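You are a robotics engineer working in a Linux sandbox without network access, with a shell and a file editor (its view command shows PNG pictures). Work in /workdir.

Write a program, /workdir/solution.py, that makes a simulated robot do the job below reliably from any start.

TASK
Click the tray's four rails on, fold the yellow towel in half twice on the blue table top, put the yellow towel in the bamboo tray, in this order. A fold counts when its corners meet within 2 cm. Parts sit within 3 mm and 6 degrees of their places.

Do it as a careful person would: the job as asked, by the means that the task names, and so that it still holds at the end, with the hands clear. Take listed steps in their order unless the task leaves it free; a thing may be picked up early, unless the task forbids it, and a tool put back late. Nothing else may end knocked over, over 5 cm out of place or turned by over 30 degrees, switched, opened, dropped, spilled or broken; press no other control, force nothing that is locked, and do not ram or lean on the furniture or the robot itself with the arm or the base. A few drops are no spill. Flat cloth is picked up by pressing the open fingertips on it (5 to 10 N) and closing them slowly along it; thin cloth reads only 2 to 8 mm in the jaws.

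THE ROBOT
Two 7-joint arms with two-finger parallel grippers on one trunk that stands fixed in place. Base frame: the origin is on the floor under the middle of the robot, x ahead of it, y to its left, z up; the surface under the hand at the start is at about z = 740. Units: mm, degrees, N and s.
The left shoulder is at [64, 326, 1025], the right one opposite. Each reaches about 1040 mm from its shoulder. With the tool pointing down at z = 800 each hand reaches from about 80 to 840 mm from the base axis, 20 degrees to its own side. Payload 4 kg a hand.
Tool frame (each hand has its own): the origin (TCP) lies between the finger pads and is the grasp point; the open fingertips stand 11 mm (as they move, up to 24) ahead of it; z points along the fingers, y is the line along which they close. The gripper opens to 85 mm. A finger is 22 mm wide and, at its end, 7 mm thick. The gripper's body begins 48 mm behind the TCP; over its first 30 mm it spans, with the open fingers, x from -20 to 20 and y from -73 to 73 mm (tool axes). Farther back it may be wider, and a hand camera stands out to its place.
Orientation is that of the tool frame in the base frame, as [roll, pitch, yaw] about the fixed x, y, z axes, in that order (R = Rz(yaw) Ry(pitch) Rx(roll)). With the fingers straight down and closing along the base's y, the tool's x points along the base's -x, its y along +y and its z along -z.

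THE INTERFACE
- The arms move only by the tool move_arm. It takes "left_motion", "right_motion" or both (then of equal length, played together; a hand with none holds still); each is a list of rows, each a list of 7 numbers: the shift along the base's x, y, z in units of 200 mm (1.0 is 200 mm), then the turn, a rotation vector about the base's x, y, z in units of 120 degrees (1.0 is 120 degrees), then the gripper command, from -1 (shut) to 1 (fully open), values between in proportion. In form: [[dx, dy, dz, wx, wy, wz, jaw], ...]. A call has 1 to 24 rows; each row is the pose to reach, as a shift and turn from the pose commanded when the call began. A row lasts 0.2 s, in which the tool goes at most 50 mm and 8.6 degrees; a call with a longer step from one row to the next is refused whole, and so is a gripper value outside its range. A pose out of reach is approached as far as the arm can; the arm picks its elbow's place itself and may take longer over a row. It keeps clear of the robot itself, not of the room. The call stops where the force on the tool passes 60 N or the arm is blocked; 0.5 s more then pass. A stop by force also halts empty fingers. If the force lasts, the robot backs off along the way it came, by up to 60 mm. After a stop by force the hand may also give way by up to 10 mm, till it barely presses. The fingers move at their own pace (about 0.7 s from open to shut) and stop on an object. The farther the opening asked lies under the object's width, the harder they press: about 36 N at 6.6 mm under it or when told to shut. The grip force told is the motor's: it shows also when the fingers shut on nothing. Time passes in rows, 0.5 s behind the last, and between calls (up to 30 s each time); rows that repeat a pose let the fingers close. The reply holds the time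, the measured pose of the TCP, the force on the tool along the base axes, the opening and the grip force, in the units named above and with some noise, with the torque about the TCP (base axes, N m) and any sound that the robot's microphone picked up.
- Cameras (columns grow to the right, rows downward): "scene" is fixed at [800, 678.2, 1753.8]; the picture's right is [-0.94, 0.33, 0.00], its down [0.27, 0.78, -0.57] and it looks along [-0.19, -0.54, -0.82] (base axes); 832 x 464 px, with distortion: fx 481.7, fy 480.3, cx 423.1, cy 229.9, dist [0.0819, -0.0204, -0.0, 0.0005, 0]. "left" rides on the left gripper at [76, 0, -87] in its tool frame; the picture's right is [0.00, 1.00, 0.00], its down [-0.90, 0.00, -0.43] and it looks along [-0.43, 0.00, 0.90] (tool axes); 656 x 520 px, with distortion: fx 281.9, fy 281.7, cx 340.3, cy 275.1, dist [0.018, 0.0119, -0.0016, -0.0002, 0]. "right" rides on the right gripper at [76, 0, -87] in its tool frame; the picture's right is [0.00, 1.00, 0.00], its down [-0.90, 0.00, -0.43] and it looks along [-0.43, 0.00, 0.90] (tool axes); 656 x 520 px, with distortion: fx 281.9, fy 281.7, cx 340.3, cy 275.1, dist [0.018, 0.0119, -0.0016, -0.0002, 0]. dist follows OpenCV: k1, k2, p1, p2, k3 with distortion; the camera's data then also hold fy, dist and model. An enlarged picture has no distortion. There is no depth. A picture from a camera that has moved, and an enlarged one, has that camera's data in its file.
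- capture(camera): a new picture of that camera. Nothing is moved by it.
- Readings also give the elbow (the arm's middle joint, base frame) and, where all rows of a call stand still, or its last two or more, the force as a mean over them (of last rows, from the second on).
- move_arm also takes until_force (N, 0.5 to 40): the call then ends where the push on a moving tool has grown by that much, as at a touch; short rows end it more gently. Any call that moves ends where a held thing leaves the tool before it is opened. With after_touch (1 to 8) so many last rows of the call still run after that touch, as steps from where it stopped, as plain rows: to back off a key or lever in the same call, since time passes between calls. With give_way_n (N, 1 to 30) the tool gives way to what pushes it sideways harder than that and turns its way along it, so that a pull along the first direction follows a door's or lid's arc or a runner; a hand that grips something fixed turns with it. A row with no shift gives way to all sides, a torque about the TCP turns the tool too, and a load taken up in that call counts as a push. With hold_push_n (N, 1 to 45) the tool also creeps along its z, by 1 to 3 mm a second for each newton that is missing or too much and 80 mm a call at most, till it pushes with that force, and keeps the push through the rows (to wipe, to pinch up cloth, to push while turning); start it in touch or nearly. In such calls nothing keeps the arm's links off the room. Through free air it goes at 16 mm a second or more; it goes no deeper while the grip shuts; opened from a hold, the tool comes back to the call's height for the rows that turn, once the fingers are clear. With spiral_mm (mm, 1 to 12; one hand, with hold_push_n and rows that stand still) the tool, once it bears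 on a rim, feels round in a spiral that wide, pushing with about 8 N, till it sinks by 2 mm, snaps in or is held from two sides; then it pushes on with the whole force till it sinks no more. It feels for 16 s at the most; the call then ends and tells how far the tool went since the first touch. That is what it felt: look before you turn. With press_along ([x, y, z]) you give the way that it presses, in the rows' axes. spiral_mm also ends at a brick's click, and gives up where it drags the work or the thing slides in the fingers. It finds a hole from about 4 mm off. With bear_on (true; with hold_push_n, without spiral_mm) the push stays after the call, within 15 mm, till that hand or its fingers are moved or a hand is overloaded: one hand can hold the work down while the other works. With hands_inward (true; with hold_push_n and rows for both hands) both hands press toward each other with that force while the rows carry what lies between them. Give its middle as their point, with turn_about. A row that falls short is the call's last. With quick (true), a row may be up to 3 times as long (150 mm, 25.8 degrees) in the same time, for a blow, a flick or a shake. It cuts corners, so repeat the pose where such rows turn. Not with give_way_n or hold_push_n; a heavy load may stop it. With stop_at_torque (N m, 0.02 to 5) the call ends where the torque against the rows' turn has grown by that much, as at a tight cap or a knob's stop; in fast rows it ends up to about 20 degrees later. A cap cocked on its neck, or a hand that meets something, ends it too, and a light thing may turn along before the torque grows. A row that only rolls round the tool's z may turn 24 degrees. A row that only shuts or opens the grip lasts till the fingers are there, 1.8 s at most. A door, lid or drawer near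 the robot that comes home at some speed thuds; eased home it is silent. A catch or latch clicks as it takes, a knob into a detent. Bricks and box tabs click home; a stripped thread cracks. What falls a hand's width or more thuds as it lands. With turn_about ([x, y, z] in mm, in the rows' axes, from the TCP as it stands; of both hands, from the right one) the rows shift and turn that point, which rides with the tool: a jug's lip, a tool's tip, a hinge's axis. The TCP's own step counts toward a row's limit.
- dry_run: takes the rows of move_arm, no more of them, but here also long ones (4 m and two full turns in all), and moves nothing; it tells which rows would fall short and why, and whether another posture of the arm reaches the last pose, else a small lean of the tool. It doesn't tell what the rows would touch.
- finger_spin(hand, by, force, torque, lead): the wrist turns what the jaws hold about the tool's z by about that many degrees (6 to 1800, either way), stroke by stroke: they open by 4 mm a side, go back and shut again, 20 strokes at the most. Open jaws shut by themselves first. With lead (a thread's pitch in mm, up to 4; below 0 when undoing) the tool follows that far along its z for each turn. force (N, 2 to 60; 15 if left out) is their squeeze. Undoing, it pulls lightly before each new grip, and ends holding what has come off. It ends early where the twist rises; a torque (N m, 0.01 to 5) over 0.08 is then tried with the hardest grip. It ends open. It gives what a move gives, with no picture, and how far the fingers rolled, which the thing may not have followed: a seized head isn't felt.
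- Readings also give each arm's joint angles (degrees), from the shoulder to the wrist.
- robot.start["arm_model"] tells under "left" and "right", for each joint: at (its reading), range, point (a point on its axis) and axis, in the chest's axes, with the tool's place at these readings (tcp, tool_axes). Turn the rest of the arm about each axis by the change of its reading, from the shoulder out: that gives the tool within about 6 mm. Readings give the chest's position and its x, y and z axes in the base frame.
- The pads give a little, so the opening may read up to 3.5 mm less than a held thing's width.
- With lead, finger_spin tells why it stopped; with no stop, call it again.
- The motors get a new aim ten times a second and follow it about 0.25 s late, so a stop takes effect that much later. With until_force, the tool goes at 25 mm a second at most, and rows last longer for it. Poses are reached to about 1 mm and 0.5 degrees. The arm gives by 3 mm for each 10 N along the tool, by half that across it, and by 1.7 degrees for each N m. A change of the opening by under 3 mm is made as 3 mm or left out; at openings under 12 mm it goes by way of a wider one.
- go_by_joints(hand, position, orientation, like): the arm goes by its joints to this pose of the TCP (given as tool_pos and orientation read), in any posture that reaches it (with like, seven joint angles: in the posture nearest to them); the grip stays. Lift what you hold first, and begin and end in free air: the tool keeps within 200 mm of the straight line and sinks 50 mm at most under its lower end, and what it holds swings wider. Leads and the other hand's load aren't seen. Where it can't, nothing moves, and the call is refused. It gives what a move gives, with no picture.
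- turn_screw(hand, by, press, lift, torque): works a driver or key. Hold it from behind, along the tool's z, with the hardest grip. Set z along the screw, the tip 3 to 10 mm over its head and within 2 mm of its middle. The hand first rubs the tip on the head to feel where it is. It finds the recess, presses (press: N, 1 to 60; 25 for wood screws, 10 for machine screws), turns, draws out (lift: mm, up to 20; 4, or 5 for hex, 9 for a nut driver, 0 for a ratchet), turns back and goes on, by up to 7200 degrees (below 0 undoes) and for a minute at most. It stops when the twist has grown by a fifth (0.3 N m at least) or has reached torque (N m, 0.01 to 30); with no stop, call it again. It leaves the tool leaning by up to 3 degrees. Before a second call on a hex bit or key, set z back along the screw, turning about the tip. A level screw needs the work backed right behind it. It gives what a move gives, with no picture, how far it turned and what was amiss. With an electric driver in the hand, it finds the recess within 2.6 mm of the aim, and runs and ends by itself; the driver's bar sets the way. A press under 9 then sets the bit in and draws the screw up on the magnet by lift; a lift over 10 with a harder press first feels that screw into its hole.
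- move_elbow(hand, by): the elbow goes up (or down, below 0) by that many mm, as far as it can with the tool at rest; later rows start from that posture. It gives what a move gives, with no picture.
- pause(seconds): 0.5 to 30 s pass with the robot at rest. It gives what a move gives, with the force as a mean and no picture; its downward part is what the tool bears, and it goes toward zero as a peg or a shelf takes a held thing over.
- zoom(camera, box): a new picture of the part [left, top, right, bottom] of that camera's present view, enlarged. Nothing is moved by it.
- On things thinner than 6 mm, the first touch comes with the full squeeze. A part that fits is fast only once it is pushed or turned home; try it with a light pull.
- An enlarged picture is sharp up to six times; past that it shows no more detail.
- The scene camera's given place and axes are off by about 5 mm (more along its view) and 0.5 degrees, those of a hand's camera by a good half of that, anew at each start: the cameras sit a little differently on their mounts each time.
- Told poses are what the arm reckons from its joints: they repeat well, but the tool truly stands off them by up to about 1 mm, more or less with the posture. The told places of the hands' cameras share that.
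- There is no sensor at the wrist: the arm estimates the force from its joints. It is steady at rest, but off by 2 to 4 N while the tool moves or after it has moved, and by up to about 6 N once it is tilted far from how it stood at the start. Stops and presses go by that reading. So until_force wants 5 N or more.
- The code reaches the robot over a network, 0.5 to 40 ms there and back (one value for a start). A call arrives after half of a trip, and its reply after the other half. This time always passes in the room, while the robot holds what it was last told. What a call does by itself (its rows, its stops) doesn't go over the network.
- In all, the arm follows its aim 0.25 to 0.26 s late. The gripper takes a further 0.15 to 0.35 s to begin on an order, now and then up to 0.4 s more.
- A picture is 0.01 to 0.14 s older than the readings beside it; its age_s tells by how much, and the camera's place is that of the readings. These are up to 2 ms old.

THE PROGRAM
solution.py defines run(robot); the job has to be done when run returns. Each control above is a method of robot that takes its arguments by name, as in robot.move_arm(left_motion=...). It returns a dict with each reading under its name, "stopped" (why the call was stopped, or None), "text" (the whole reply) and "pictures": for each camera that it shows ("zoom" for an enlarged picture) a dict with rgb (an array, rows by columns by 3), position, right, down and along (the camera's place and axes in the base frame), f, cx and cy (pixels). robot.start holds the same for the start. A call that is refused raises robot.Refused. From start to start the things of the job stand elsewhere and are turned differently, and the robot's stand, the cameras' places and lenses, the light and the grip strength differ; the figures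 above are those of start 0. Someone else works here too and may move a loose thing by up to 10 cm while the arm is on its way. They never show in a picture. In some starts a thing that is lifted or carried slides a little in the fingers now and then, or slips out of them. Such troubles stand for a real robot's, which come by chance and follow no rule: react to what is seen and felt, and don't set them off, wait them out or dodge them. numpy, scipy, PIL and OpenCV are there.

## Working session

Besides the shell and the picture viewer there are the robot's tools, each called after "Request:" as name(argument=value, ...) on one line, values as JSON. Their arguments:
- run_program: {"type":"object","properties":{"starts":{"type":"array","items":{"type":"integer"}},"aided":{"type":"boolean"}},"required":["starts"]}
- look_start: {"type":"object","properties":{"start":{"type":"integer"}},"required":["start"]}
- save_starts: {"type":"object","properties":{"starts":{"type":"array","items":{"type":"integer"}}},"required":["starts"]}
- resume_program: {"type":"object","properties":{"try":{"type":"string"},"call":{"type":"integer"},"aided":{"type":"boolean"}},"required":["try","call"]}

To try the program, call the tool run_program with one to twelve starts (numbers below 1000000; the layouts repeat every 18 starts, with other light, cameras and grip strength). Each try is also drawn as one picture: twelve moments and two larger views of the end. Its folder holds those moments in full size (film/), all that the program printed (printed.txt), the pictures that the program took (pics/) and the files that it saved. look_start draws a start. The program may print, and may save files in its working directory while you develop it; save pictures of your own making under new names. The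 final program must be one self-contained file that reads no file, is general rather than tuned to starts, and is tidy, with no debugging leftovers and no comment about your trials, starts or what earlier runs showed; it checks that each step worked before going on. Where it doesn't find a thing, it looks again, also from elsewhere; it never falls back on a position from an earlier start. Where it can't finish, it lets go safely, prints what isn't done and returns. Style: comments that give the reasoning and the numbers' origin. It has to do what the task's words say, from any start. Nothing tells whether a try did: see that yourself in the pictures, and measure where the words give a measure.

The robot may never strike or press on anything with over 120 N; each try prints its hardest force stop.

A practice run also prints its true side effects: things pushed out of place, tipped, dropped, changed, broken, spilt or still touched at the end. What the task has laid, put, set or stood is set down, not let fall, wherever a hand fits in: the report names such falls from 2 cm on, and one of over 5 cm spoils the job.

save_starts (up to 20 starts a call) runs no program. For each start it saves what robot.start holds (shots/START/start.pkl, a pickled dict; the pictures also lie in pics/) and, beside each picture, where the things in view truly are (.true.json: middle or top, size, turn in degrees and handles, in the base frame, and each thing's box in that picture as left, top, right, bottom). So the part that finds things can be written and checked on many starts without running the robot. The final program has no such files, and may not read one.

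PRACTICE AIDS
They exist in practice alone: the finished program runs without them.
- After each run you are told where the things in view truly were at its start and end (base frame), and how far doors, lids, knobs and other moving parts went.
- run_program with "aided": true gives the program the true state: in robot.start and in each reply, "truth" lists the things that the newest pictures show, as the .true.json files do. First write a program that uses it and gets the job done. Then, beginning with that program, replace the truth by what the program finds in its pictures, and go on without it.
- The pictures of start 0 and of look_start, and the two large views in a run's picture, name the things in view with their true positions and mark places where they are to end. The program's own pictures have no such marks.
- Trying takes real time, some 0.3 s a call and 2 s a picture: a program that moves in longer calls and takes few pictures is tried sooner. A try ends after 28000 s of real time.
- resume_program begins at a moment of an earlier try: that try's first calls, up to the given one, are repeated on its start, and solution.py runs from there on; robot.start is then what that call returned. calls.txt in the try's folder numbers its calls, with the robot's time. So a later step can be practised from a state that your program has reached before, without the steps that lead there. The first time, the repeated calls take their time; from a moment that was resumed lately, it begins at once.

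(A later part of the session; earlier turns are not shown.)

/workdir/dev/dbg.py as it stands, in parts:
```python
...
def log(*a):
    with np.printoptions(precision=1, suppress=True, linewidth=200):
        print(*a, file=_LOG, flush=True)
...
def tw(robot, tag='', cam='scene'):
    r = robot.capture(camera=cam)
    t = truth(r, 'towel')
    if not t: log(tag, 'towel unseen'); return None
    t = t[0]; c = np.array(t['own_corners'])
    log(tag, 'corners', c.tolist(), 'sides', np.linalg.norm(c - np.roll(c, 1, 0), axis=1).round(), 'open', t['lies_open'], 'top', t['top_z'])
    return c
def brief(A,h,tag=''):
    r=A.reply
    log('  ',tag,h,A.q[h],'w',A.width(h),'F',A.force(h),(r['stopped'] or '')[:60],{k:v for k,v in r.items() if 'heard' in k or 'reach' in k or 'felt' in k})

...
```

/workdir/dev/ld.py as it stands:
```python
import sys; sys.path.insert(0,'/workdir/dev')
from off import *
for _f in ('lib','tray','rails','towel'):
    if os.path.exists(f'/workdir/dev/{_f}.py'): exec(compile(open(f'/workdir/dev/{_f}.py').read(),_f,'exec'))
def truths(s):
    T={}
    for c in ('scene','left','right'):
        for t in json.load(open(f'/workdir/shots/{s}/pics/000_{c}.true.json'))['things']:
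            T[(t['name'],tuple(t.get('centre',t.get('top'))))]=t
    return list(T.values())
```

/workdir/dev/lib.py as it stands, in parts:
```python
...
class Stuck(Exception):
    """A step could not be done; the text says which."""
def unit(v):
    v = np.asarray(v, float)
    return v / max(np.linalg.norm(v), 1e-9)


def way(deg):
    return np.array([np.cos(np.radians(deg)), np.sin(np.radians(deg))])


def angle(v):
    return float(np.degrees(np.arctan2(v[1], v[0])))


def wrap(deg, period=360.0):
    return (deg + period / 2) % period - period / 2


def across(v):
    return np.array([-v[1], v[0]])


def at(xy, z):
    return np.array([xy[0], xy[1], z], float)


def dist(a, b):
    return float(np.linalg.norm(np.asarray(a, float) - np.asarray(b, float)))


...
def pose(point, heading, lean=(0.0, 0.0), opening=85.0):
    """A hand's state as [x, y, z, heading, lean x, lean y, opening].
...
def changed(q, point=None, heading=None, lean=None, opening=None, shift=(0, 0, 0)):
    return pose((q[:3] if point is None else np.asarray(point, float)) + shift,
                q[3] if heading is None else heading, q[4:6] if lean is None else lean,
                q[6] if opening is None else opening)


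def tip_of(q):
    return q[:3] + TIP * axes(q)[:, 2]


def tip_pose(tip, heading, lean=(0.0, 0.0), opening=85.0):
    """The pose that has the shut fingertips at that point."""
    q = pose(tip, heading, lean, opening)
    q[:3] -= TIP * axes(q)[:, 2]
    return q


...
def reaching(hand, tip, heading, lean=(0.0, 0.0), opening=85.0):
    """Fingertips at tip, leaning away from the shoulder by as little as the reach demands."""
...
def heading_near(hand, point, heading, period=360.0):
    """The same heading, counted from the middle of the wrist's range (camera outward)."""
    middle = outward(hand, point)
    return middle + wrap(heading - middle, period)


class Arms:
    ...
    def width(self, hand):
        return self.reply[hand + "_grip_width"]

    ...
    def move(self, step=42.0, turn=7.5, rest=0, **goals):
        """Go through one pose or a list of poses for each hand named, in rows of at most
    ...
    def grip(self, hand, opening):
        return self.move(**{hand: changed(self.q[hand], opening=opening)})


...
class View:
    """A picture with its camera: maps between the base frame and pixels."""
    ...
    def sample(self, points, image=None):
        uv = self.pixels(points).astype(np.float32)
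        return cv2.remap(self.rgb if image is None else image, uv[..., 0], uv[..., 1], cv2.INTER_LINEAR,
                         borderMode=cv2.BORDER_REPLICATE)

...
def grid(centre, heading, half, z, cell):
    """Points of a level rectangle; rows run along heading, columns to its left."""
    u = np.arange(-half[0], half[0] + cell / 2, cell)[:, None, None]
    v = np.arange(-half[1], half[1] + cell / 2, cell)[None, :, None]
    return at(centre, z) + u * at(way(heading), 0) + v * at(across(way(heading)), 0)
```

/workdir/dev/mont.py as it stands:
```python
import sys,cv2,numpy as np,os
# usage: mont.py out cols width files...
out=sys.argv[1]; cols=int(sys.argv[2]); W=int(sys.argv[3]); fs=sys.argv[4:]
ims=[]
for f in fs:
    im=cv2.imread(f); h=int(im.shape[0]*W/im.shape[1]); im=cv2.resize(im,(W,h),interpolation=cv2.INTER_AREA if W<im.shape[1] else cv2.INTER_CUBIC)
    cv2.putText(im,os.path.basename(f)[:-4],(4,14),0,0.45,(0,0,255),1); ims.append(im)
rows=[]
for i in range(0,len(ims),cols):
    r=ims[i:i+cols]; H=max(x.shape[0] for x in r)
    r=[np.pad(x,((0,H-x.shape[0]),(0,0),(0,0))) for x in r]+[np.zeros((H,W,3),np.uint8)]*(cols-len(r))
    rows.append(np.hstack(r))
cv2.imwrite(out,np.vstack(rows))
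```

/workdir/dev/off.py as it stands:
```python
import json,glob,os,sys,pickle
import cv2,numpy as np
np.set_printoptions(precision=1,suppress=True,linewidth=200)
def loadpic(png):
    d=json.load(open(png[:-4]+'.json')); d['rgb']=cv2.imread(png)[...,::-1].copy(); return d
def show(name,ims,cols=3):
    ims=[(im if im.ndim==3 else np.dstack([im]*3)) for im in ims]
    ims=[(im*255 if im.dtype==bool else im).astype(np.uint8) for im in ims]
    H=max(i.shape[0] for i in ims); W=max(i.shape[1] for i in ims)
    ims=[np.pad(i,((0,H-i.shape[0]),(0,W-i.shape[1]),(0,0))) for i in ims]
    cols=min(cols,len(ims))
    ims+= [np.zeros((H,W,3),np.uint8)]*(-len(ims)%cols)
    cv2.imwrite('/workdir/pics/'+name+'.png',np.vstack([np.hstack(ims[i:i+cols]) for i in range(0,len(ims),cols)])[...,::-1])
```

View /workdir/pics/a.png

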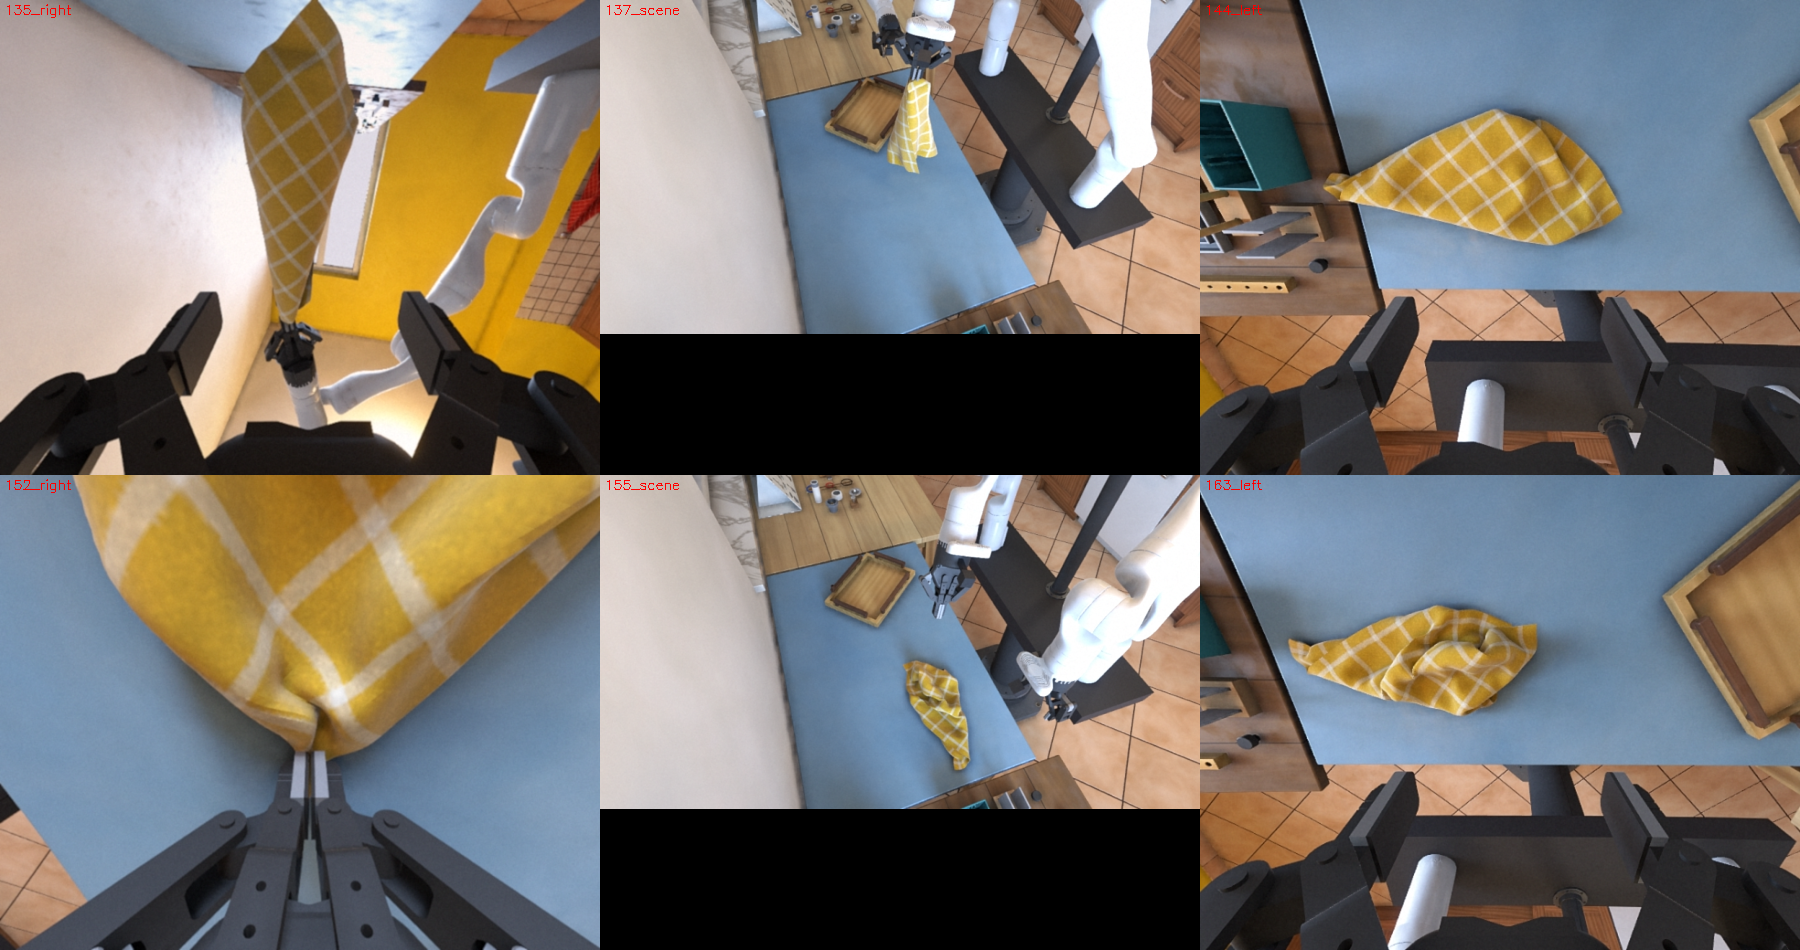

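```bash
cd /workdir && sed -n 115,128p runs/011_start0/calls.txt; cat > /tmp/t.py <<'EOF'
exec(open('/workdir/dev/ld.py').read())
v=View(loadpic('/workdir/runs/011_start0/pics/144_left.png'))
im=v.sample(grid([550,300],0,(150,270),742,0.5))
for k in range(400,701,50): cv2.putText(im,str(k),(0,(k-400)*2+4),0,0.4,(255,0,0)); cv2.line(im,(30,(k-400)*2),(40,(k-400)*2),(255,0,0))
for k in range(50,571,50): cv2.putText(im,str(k),((k-30)*2,20),0,0.4,(255,0,0)); cv2.line(im,((k-30)*2,0),((k-30)*2,10),(255,0,0))
show('a',[im])
EOF
python3 /tmp/t.py
```

```text
115 187.4 s move_arm
116 189.8 s move_arm
117 189.8 s capture
118 191.3 s move_arm
119 195.0 s move_arm
120 195.9 s move_arm
121 198.9 s move_arm
122 207.7 s move_arm
123 207.7 s capture
124 210.5 s move_arm
125 212.1 s move_arm
126 212.1 s capture
127 216.8 s move_arm
128 220.5 s move_arm
```

View /workdir/pics/a.png

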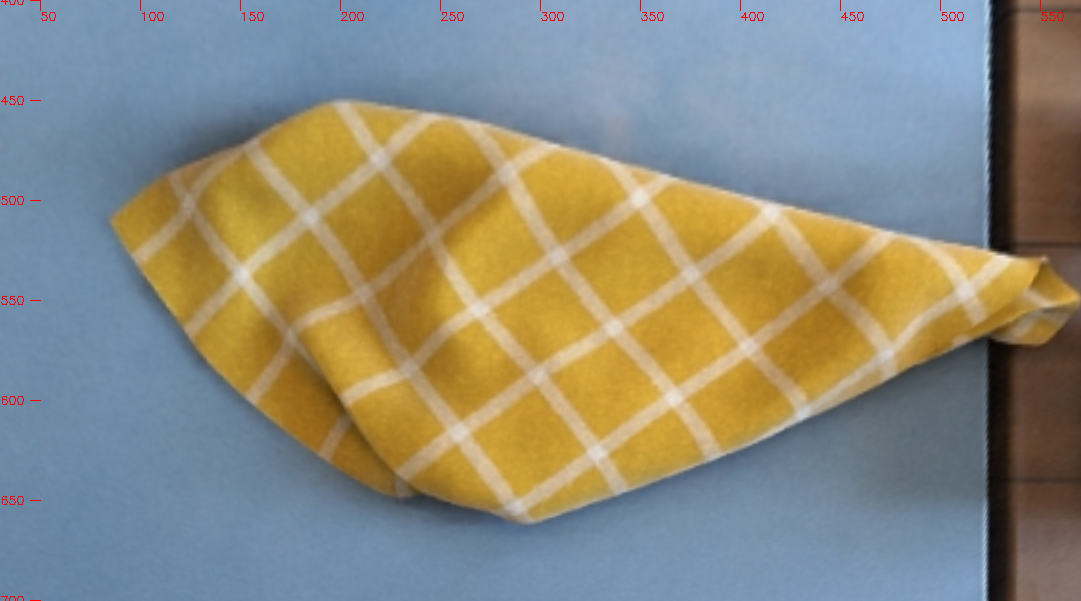

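```bash
cd /workdir && cat > dev/ex.py <<'EOF'
def pinch(A,h,xy,hd,span=50,top=775,push=7,n=10,strict=True):
    A.move(**{h:reaching(h,at(xy,top+80),hd,opening=span)})
    q=reaching(h,at(xy,top),hd,opening=span)
    A.move(**{h:q})
    A.move(**{h:changed(q,shift=(0,0,730-top))},step=5,until_force=6)
    A.move(**{h:[changed(A.q[h],opening=w) for w in np.linspace(span-3,0,n)]},rest=2,hold_push_n=push); brief(A,h,'shut')
    if A.width(h)<0.8 and strict: raise Stuck('pinch')
def top(A,robot,h,xy,z=1050):
    A.move(**{h:reaching(h,at(xy,z),0)}); return tw(robot,'top',h)
def both(A,mid,dirn,gap,z,hl,hr,lean=15,**k):
    d=way(dirn)
    return dict(left=reaching('left',at(np.array(mid)+d*gap/2,z),hl,-lean*d,0),right=reaching('right',at(np.array(mid)-d*gap/2,z),hr,lean*d,0))
def path(A,steps,**k):
    A.move(left=[s['left'] for s in steps],right=[s['right'] for s in steps],**k); brief(A,'left'); brief(A,'right')
EOF
cat > dev/e7.py <<'EOF'
def run(robot):
    A = Arms(robot); A.q['right'][3]=0; A.q['left'][3]=0
    A.move(left=pose([450,380,1020],0))
    C=np.array([511,85.]); e=unit([.74,.67]); n=across(e)
    g1=C+38*way(97); g2=C+160*e+32*n
    pinch(A,'right',g1,-83,55); robot.capture(camera='right')
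    A.move(right=tip_pose(at(g1,750),-83,-e*-25,0))
    pinch(A,'left',g2,angle(n)-180,50); robot.capture(camera='left')
    gap=dist(g1,g2)+10; log(gap)
    mid=(g1+g2)/2
    path(A,[both(A,mid,45,gap,800,-48,-83),both(A,[620,150],90,gap,1140,0,-38)],step=25); c=tw(robot,'hang')
    path(A,[both(A,[760,130],90,gap,1060,0,-38),both(A,[440,130],90,gap,760,0,-38)],step=20); c=tw(robot,'laid')
    A.move(left=changed(A.q['left'],opening=40),right=changed(A.q['right'],opening=40))
    A.move(left=changed(A.q['left'],shift=(0,0,100)),right=changed(A.q['right'],shift=(0,0,100)))
    A.move(right=pose([450,-280,1020],0))
    c=top(A,robot,'left',[580,150])
EOF
cat dev/lib.py dev/tray.py dev/dbg.py dev/ex.py dev/e7.py > solution.py
```

```text
(no output)
```

Request:
resume_program(try="011_start0", call=117, aided=true)

```text
start 0: the program ran to its end; ended at 243 s after 22 calls; force stops 0; side effects: none; picture: runs/012_start0/film.png
truly, at the start (base frame, mm): bamboo tray middle [610.0, -247.0, 758.0], turned 133.0 degrees; long tray rail middle [459.0, 405.0, 747.0], turned 127.0 degrees; long tray rail middle [460.0, 184.0, 747.0], turned -9.0 degrees; short tray rail middle [704.0, 421.0, 747.0], turned 152.0 degrees; short tray rail middle [584.0, 247.0, 747.0], turned -49.0 degrees; yellow towel middle [619.0, 59.0, 760.0], its own corners [[558.0, 159.0, 741.0], [555.0, 16.0, 741.0], [733.0, -3.0, 741.0], [679.0, 187.0, 741.0]], 22% lying open; blue table top top [670.0, 35.0, 740.0], turned 90.0 degrees; bamboo tray top [610.0, -247.0, 748.0], turned -47.0 degrees; cutlery divider middle [475.0, 610.0, 795.0], turned -90.0 degrees; cutlery divider middle [511.0, 610.0, 795.0], turned -90.0 degrees; divider packing middle [493.0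, 610.0, 752.0], turned -90.0 degrees; drain bung middle [413.0, 610.0, 751.0], turned -90.0 degrees
truly, at the end (base frame, mm): bamboo tray middle [611.0, -247.0, 758.0], turned 133.0 degrees; long tray rail middle [684.0, -324.0, 789.0], turned 133.0 degrees; long tray rail middle [539.0, -169.0, 779.0], turned 133.0 degrees; short tray rail middle [506.0, -344.0, 780.0], turned -47.0 degrees; short tray rail middle [716.0, -149.0, 779.0], turned -47.0 degrees; yellow towel middle [544.0, 163.0, 751.0], its own corners [[593.0, 134.0, 741.0], [466.0, 37.0, 741.0], [528.0, 155.0, 762.0], [557.0, 194.0, 741.0]], 35% lying open; blue table top top [670.0, 35.0, 740.0], turned 90.0 degrees; bamboo tray top [611.0, -247.0, 748.0], turned -47.0 degrees
```

```bash
cd /workdir; d=$(ls -d runs/* | tail -1); cat $d/log.txt | cut -c1-330 ; python3 dev/mont.py pics/a.png 3 600 $(ls $d/pics/*.png | grep -v /000_ | tail -6 )
```

```text
   shut right [509.4 124.1 765.5 -82.9   0.6   0.4   0. ] w 2.5 F [1.8 0.  7.2]  {}
   shut left [607.5 214.9 767.3 -48.    0.2   0.1   0. ] w 6.8 F [-2.7 -2.2  6.5]  {}
148.121561681536
    left [ 618.2  226.6 1158.7   -0.3    1.9  -15.8    0. ] w 3.6 F [-0.9 -6.5 -1.5]  {}
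    right [ 613.5   70.2 1161.1  -37.7   11.    23.5    0. ] w 2.5 F [ 1.5  7.7 -1.6]  {}
hang corners [[651.0, 137.0, 758.0], [641.0, 57.0, 1143.0], [627.0, 180.0, 1034.0], [543.0, 172.0, 767.0]] sides [114. 393. 165. 280.] open 0.14 top 1156.0
    left [440.9 209.7 782.8  -0.2  -0.1 -15.3   0. ] w 4.0 F [  0.4 -15.3   0.7]  {}
    right [442.3  52.7 784.6 -37.9   0.2  15.5   0. ] w 2.5 F [-1.  15.  -0.1]  {}
laid corners [[595.0, 135.0, 741.0], [468.0, 39.0, 764.0], [526.0, 155.0, 764.0], [559.0, 194.0, 741.0]] sides [ 69. 161. 130.  56.] open 0.34 top 776.0
top corners [[593.0, 134.0, 741.0], [466.0, 37.0, 741.0], [528.0, 155.0, 762.0], [557.0, 194.0, 741.0]] sides [ 70. 160. 135.  53.] open 0.35 top 777.0
```

View /workdir/pics/a.png

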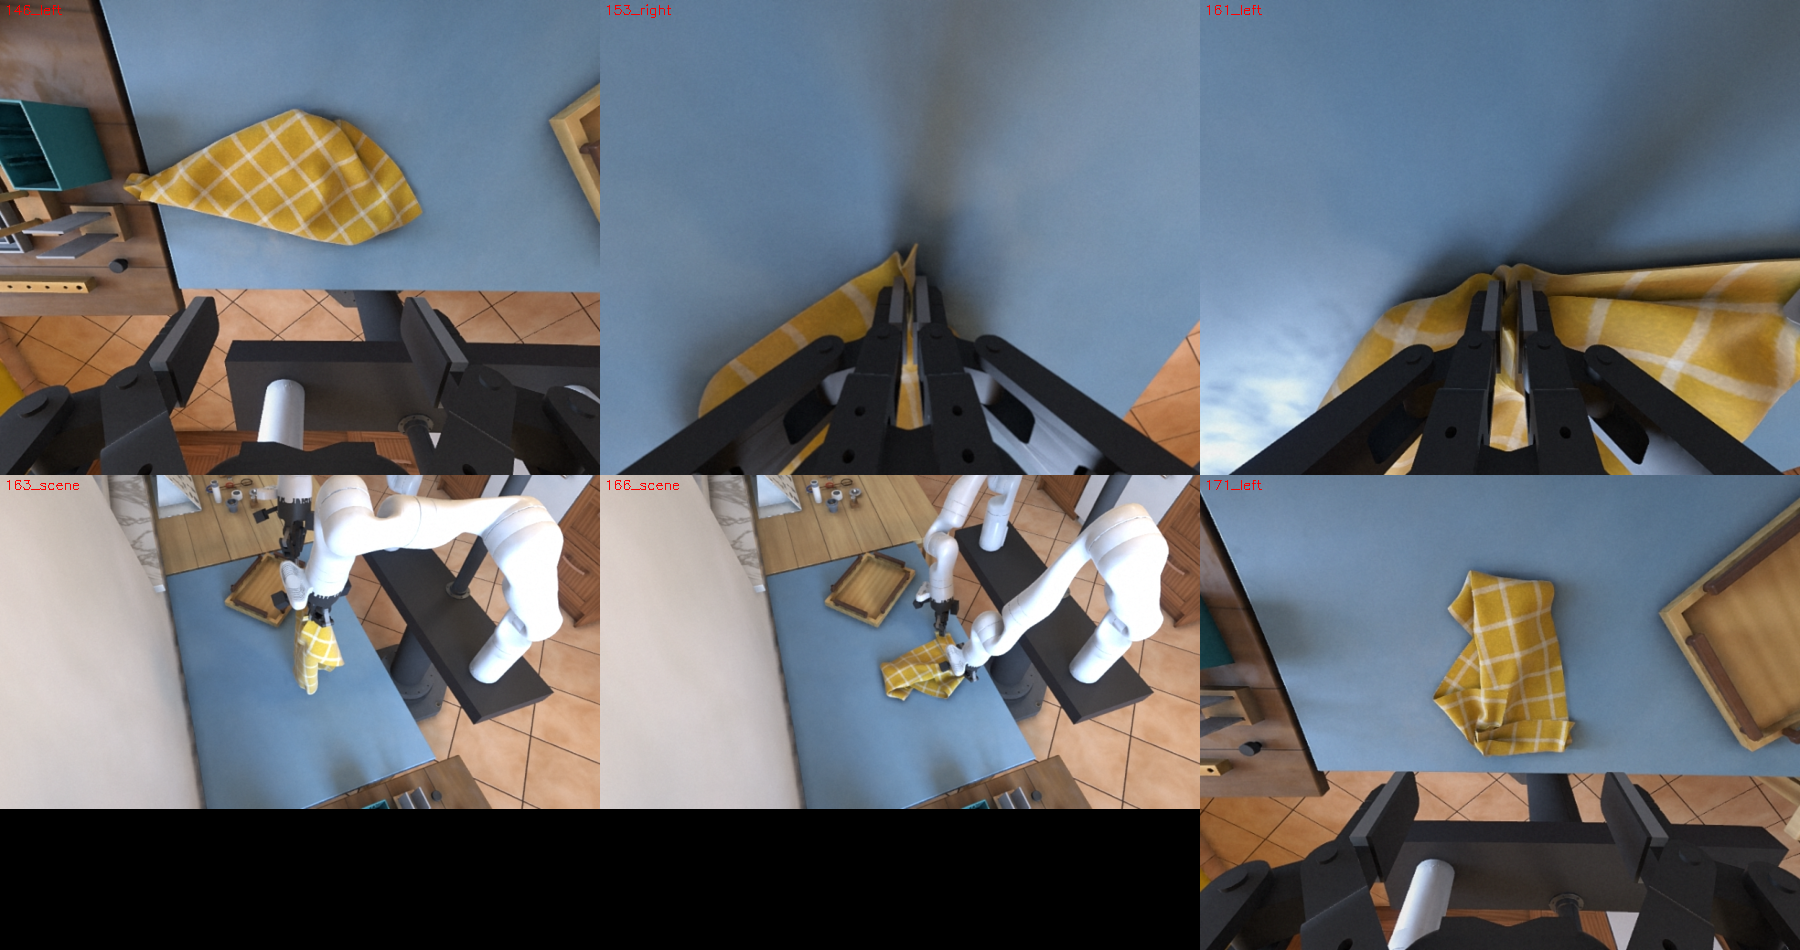

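```bash
cd /workdir && cat > dev/e8.py <<'EOF'
def run(robot):
    A = Arms(robot); A.q['right'][3]=0; A.q['left'][3]=0
    A.move(left=pose([400,480,1020],0))
    C=np.array([511,85.])
    pinch(A,'right',C+38*way(97),97,55); hr=97
    A.move(right=[reaching('right',[540,250,1000],hr,opening=0),reaching('right',[560,400,1250],hr,opening=0)],step=30); brief(A,'right'); c=tw(robot,'hang')
    A.move(right=reaching('right',[560,-30,900],hr,opening=0),step=20); brief(A,'right')
    A.move(left=pose([540,330,950],0)); c=tw(robot,'trail','left')
    t=tip_of(A.q['right']); i=np.argmax(np.linalg.norm(c-t,axis=1)); d=unit((t-c[i])[:2]); g=c[i,:2]+38*d
    hl=heading_near('left',g,angle(d),180)
    pinch(A,'left',g,hl,55); robot.capture(camera='left')
    gap=420; log(dist(t,at(g,740)))
    path(A,[both(A,[560,170],90,gap,1030,hl,hr,10)],step=25); c=tw(robot,'diag')
    path(A,[both(A,[720,170],90,gap,1010,hl,hr,10),both(A,[420,170],90,gap,755,hl,hr,10)],step=20); c=tw(robot,'laid')
    A.grip('right',45); A.move(right=changed(A.q['right'],shift=(0,0,100)))
    c=top(A,robot,'right',[560,50],1000)
    j=[k for k in ((i+1)%4,(i+3)%4)]; j=min(j,key=lambda k:c[k,1])
    e=unit((c[i]-c[j])[:2]); n=across(e)*np.sign(across(e)@(c[(i+2)%4]-c[j])[:2]); g=c[j,:2]+22*e+26*n
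    hr=heading_near('right',g,angle(e),180); log(g,e,n,hr)
    pinch(A,'right',g,hr,50); robot.capture(camera='right')
    gap=345; hr2=hr+wrap(90-angle(e))
    path(A,[both(A,[540,170],100,gap,900,hl,hr,10),both(A,[480,170],90,gap,1070,hl,hr2,10)],step=25); c=tw(robot,'edge')
    path(A,[both(A,[400,170],90,gap,1040,hl,hr2,10),both(A,[720,170],90,gap,755,hl,hr2,10)],step=20); c=tw(robot,'laid')
    A.move(left=changed(A.q['left'],opening=45),right=changed(A.q['right'],opening=45))
    A.move(left=changed(A.q['left'],shift=(0,0,100)),right=changed(A.q['right'],shift=(0,0,100)))
    A.move(right=pose([450,-280,1020],0))
    c=top(A,robot,'left',[580,170])
EOF
cat dev/lib.py dev/tray.py dev/dbg.py dev/ex.py dev/e8.py > solution.py
```

```text
(no output)
```

Request:
resume_program(try="011_start0", call=117, aided=true)

```text
start 0: the program ran to its end; ended at 290 s after 40 calls; force stops 0; side effects: none; picture: runs/013_start0/film.png
truly, at the start (base frame, mm): bamboo tray middle [610.0, -247.0, 758.0], turned 133.0 degrees; long tray rail middle [459.0, 405.0, 747.0], turned 127.0 degrees; long tray rail middle [460.0, 184.0, 747.0], turned -9.0 degrees; short tray rail middle [704.0, 421.0, 747.0], turned 152.0 degrees; short tray rail middle [584.0, 247.0, 747.0], turned -49.0 degrees; yellow towel middle [619.0, 59.0, 760.0], its own corners [[558.0, 159.0, 741.0], [555.0, 16.0, 741.0], [733.0, -3.0, 741.0], [679.0, 187.0, 741.0]], 22% lying open; blue table top top [670.0, 35.0, 740.0], turned 90.0 degrees; bamboo tray top [610.0, -247.0, 748.0], turned -47.0 degrees; cutlery divider middle [475.0, 610.0, 795.0], turned -90.0 degrees; cutlery divider middle [511.0, 610.0, 795.0], turned -90.0 degrees; divider packing middle [493.0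, 610.0, 752.0], turned -90.0 degrees; drain bung middle [413.0, 610.0, 751.0], turned -90.0 degrees
truly, at the end (base frame, mm): bamboo tray middle [611.0, -247.0, 758.0], turned 133.0 degrees; long tray rail middle [684.0, -324.0, 789.0], turned 133.0 degrees; long tray rail middle [539.0, -169.0, 779.0], turned 133.0 degrees; short tray rail middle [506.0, -344.0, 780.0], turned -47.0 degrees; short tray rail middle [716.0, -149.0, 779.0], turned -47.0 degrees; yellow towel middle [616.0, 182.0, 744.0], its own corners [[469.0, 406.0, 741.0], [480.0, -45.0, 741.0], [738.0, -39.0, 741.0], [742.0, 394.0, 742.0]], 88% lying open; blue table top top [670.0, 35.0, 740.0], turned 90.0 degrees; bamboo tray top [611.0, -247.0, 748.0], turned -47.0 degrees
```

```bash
cd /workdir; d=$(ls -d runs/* | tail -1); cat $d/log.txt | cut -c1-330 ; python3 dev/mont.py pics/a.png 4 450 $(ls $d/pics/*.png | grep -v /000_ | tail -10 )
```

```text
   shut right [508.9 124.4 765.5  96.7   0.7   0.2   0. ] w 2.5 F [ 0.6 -0.5  7.3]  {}
    right [ 545.6  380.8 1253.4   97.4   34.1   51.     0. ] w 2.5 F [ 0.6 -0.4 -0.1]  {}
hang corners [[553.0, 365.0, 885.0], [545.0, 375.0, 1229.0], [525.0, 436.0, 985.0], [574.0, 446.0, 790.0]] sides [127. 344. 252. 201.] open 0.12 top 1264.0
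    right [560.2 -30.8 924.   97.   -0.1   0.4   0. ] w 2.5 F [ 0.6 -0.1 -1.9]  {}
trail corners [[550.0, 180.0, 741.0], [547.0, -50.0, 913.0], [514.0, 100.0, 741.0], [594.0, 376.0, 742.0]] sides [201. 287. 231. 287.] open 0.4 top 917.0
   shut left [593.5 337.7 765.6  85.2   0.8   0.    0. ] w 7.2 F [-0.8  0.1  6.6]  {}
402.734905377099
    left [ 557.4  384.7 1047.7   85.2   -0.6   -9.9    0. ] w 6.8 F [-0.5  0.4 -1.5]  {}
    right [ 561.2  -44.2 1052.7   97.1   -0.2   10.1    0. ] w 2.5 F [-0.5  0.2 -2.4]  {}
diag corners [[557.0, 264.0, 787.0], [549.0, -63.0, 1038.0], [564.0, 74.0, 775.0], [553.0, 418.0, 1041.0]] sides [297. 412. 297. 435.] open 0.17 top 1048.0
    left [420.1 384.6 777.3  85.5  -0.1 -10.4   0. ] w 6.8 F [-0.9  0.3 -0.5]  {}
    right [420.7 -44.1 778.3  97.   -0.2  10.3   0. ] w 2.5 F [ 1.5 -0.9 -1.9]  {}
laid corners [[648.0, 266.0, 741.0], [411.0, -61.0, 758.0], [665.0, 76.0, 741.0], [436.0, 418.0, 765.0]] sides [262. 404. 289. 412.] open 0.56 top 778.0
top corners [[648.0, 266.0, 741.0], [395.0, -73.0, 741.0], [665.0, 76.0, 741.0], [437.0, 419.0, 765.0]] sides [262. 423. 308. 413.] open 0.58 top 775.0
[631.2  79.9] [-0.6  0.8] [-0.8 -0.6] 123.61290153962199
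   shut right [633.5  81.4 765.6 123.6   0.6   0.4   0. ] w 3.2 F [ 0.5 -0.1  7. ]  {}
    left [ 480.2  346.6 1093.4   85.1   -0.1   -9.8    0. ] w 2.2 F [-2.3  0.4 -0.9]  {}
    right [ 477.4   -8.  1085.1   90.3   -0.5   10.     0. ] w 3.2 F [-2.  -1.9 -2.6]  {}
edge corners [[474.0, 394.0, 806.0], [485.0, -24.0, 829.0], [479.0, -24.0, 1056.0], [499.0, 387.0, 1070.0]] sides [265. 419. 227. 412.] open 0.19 top 1084.0
    left [720.3 347.  778.6  85.   -0.1 -10.1   0. ] w 2.2 F [-1.3  1.4  1. ]  {}
    right [719.3  -7.6 779.1  90.2   1.5  10.9   0. ] w 3.2 F [ 0.1  1.  -2.5]  {}
laid corners [[469.0, 407.0, 741.0], [481.0, -45.0, 741.0], [722.0, -23.0, 750.0], [734.0, 389.0, 752.0]] sides [266. 452. 242. 412.] open 0.84 top 772.0
top corners [[469.0, 406.0, 741.0], [480.0, -45.0, 741.0], [738.0, -39.0, 741.0], [742.0, 394.0, 742.0]] sides [273. 451. 258. 433.] open 0.88 top 771.0
```

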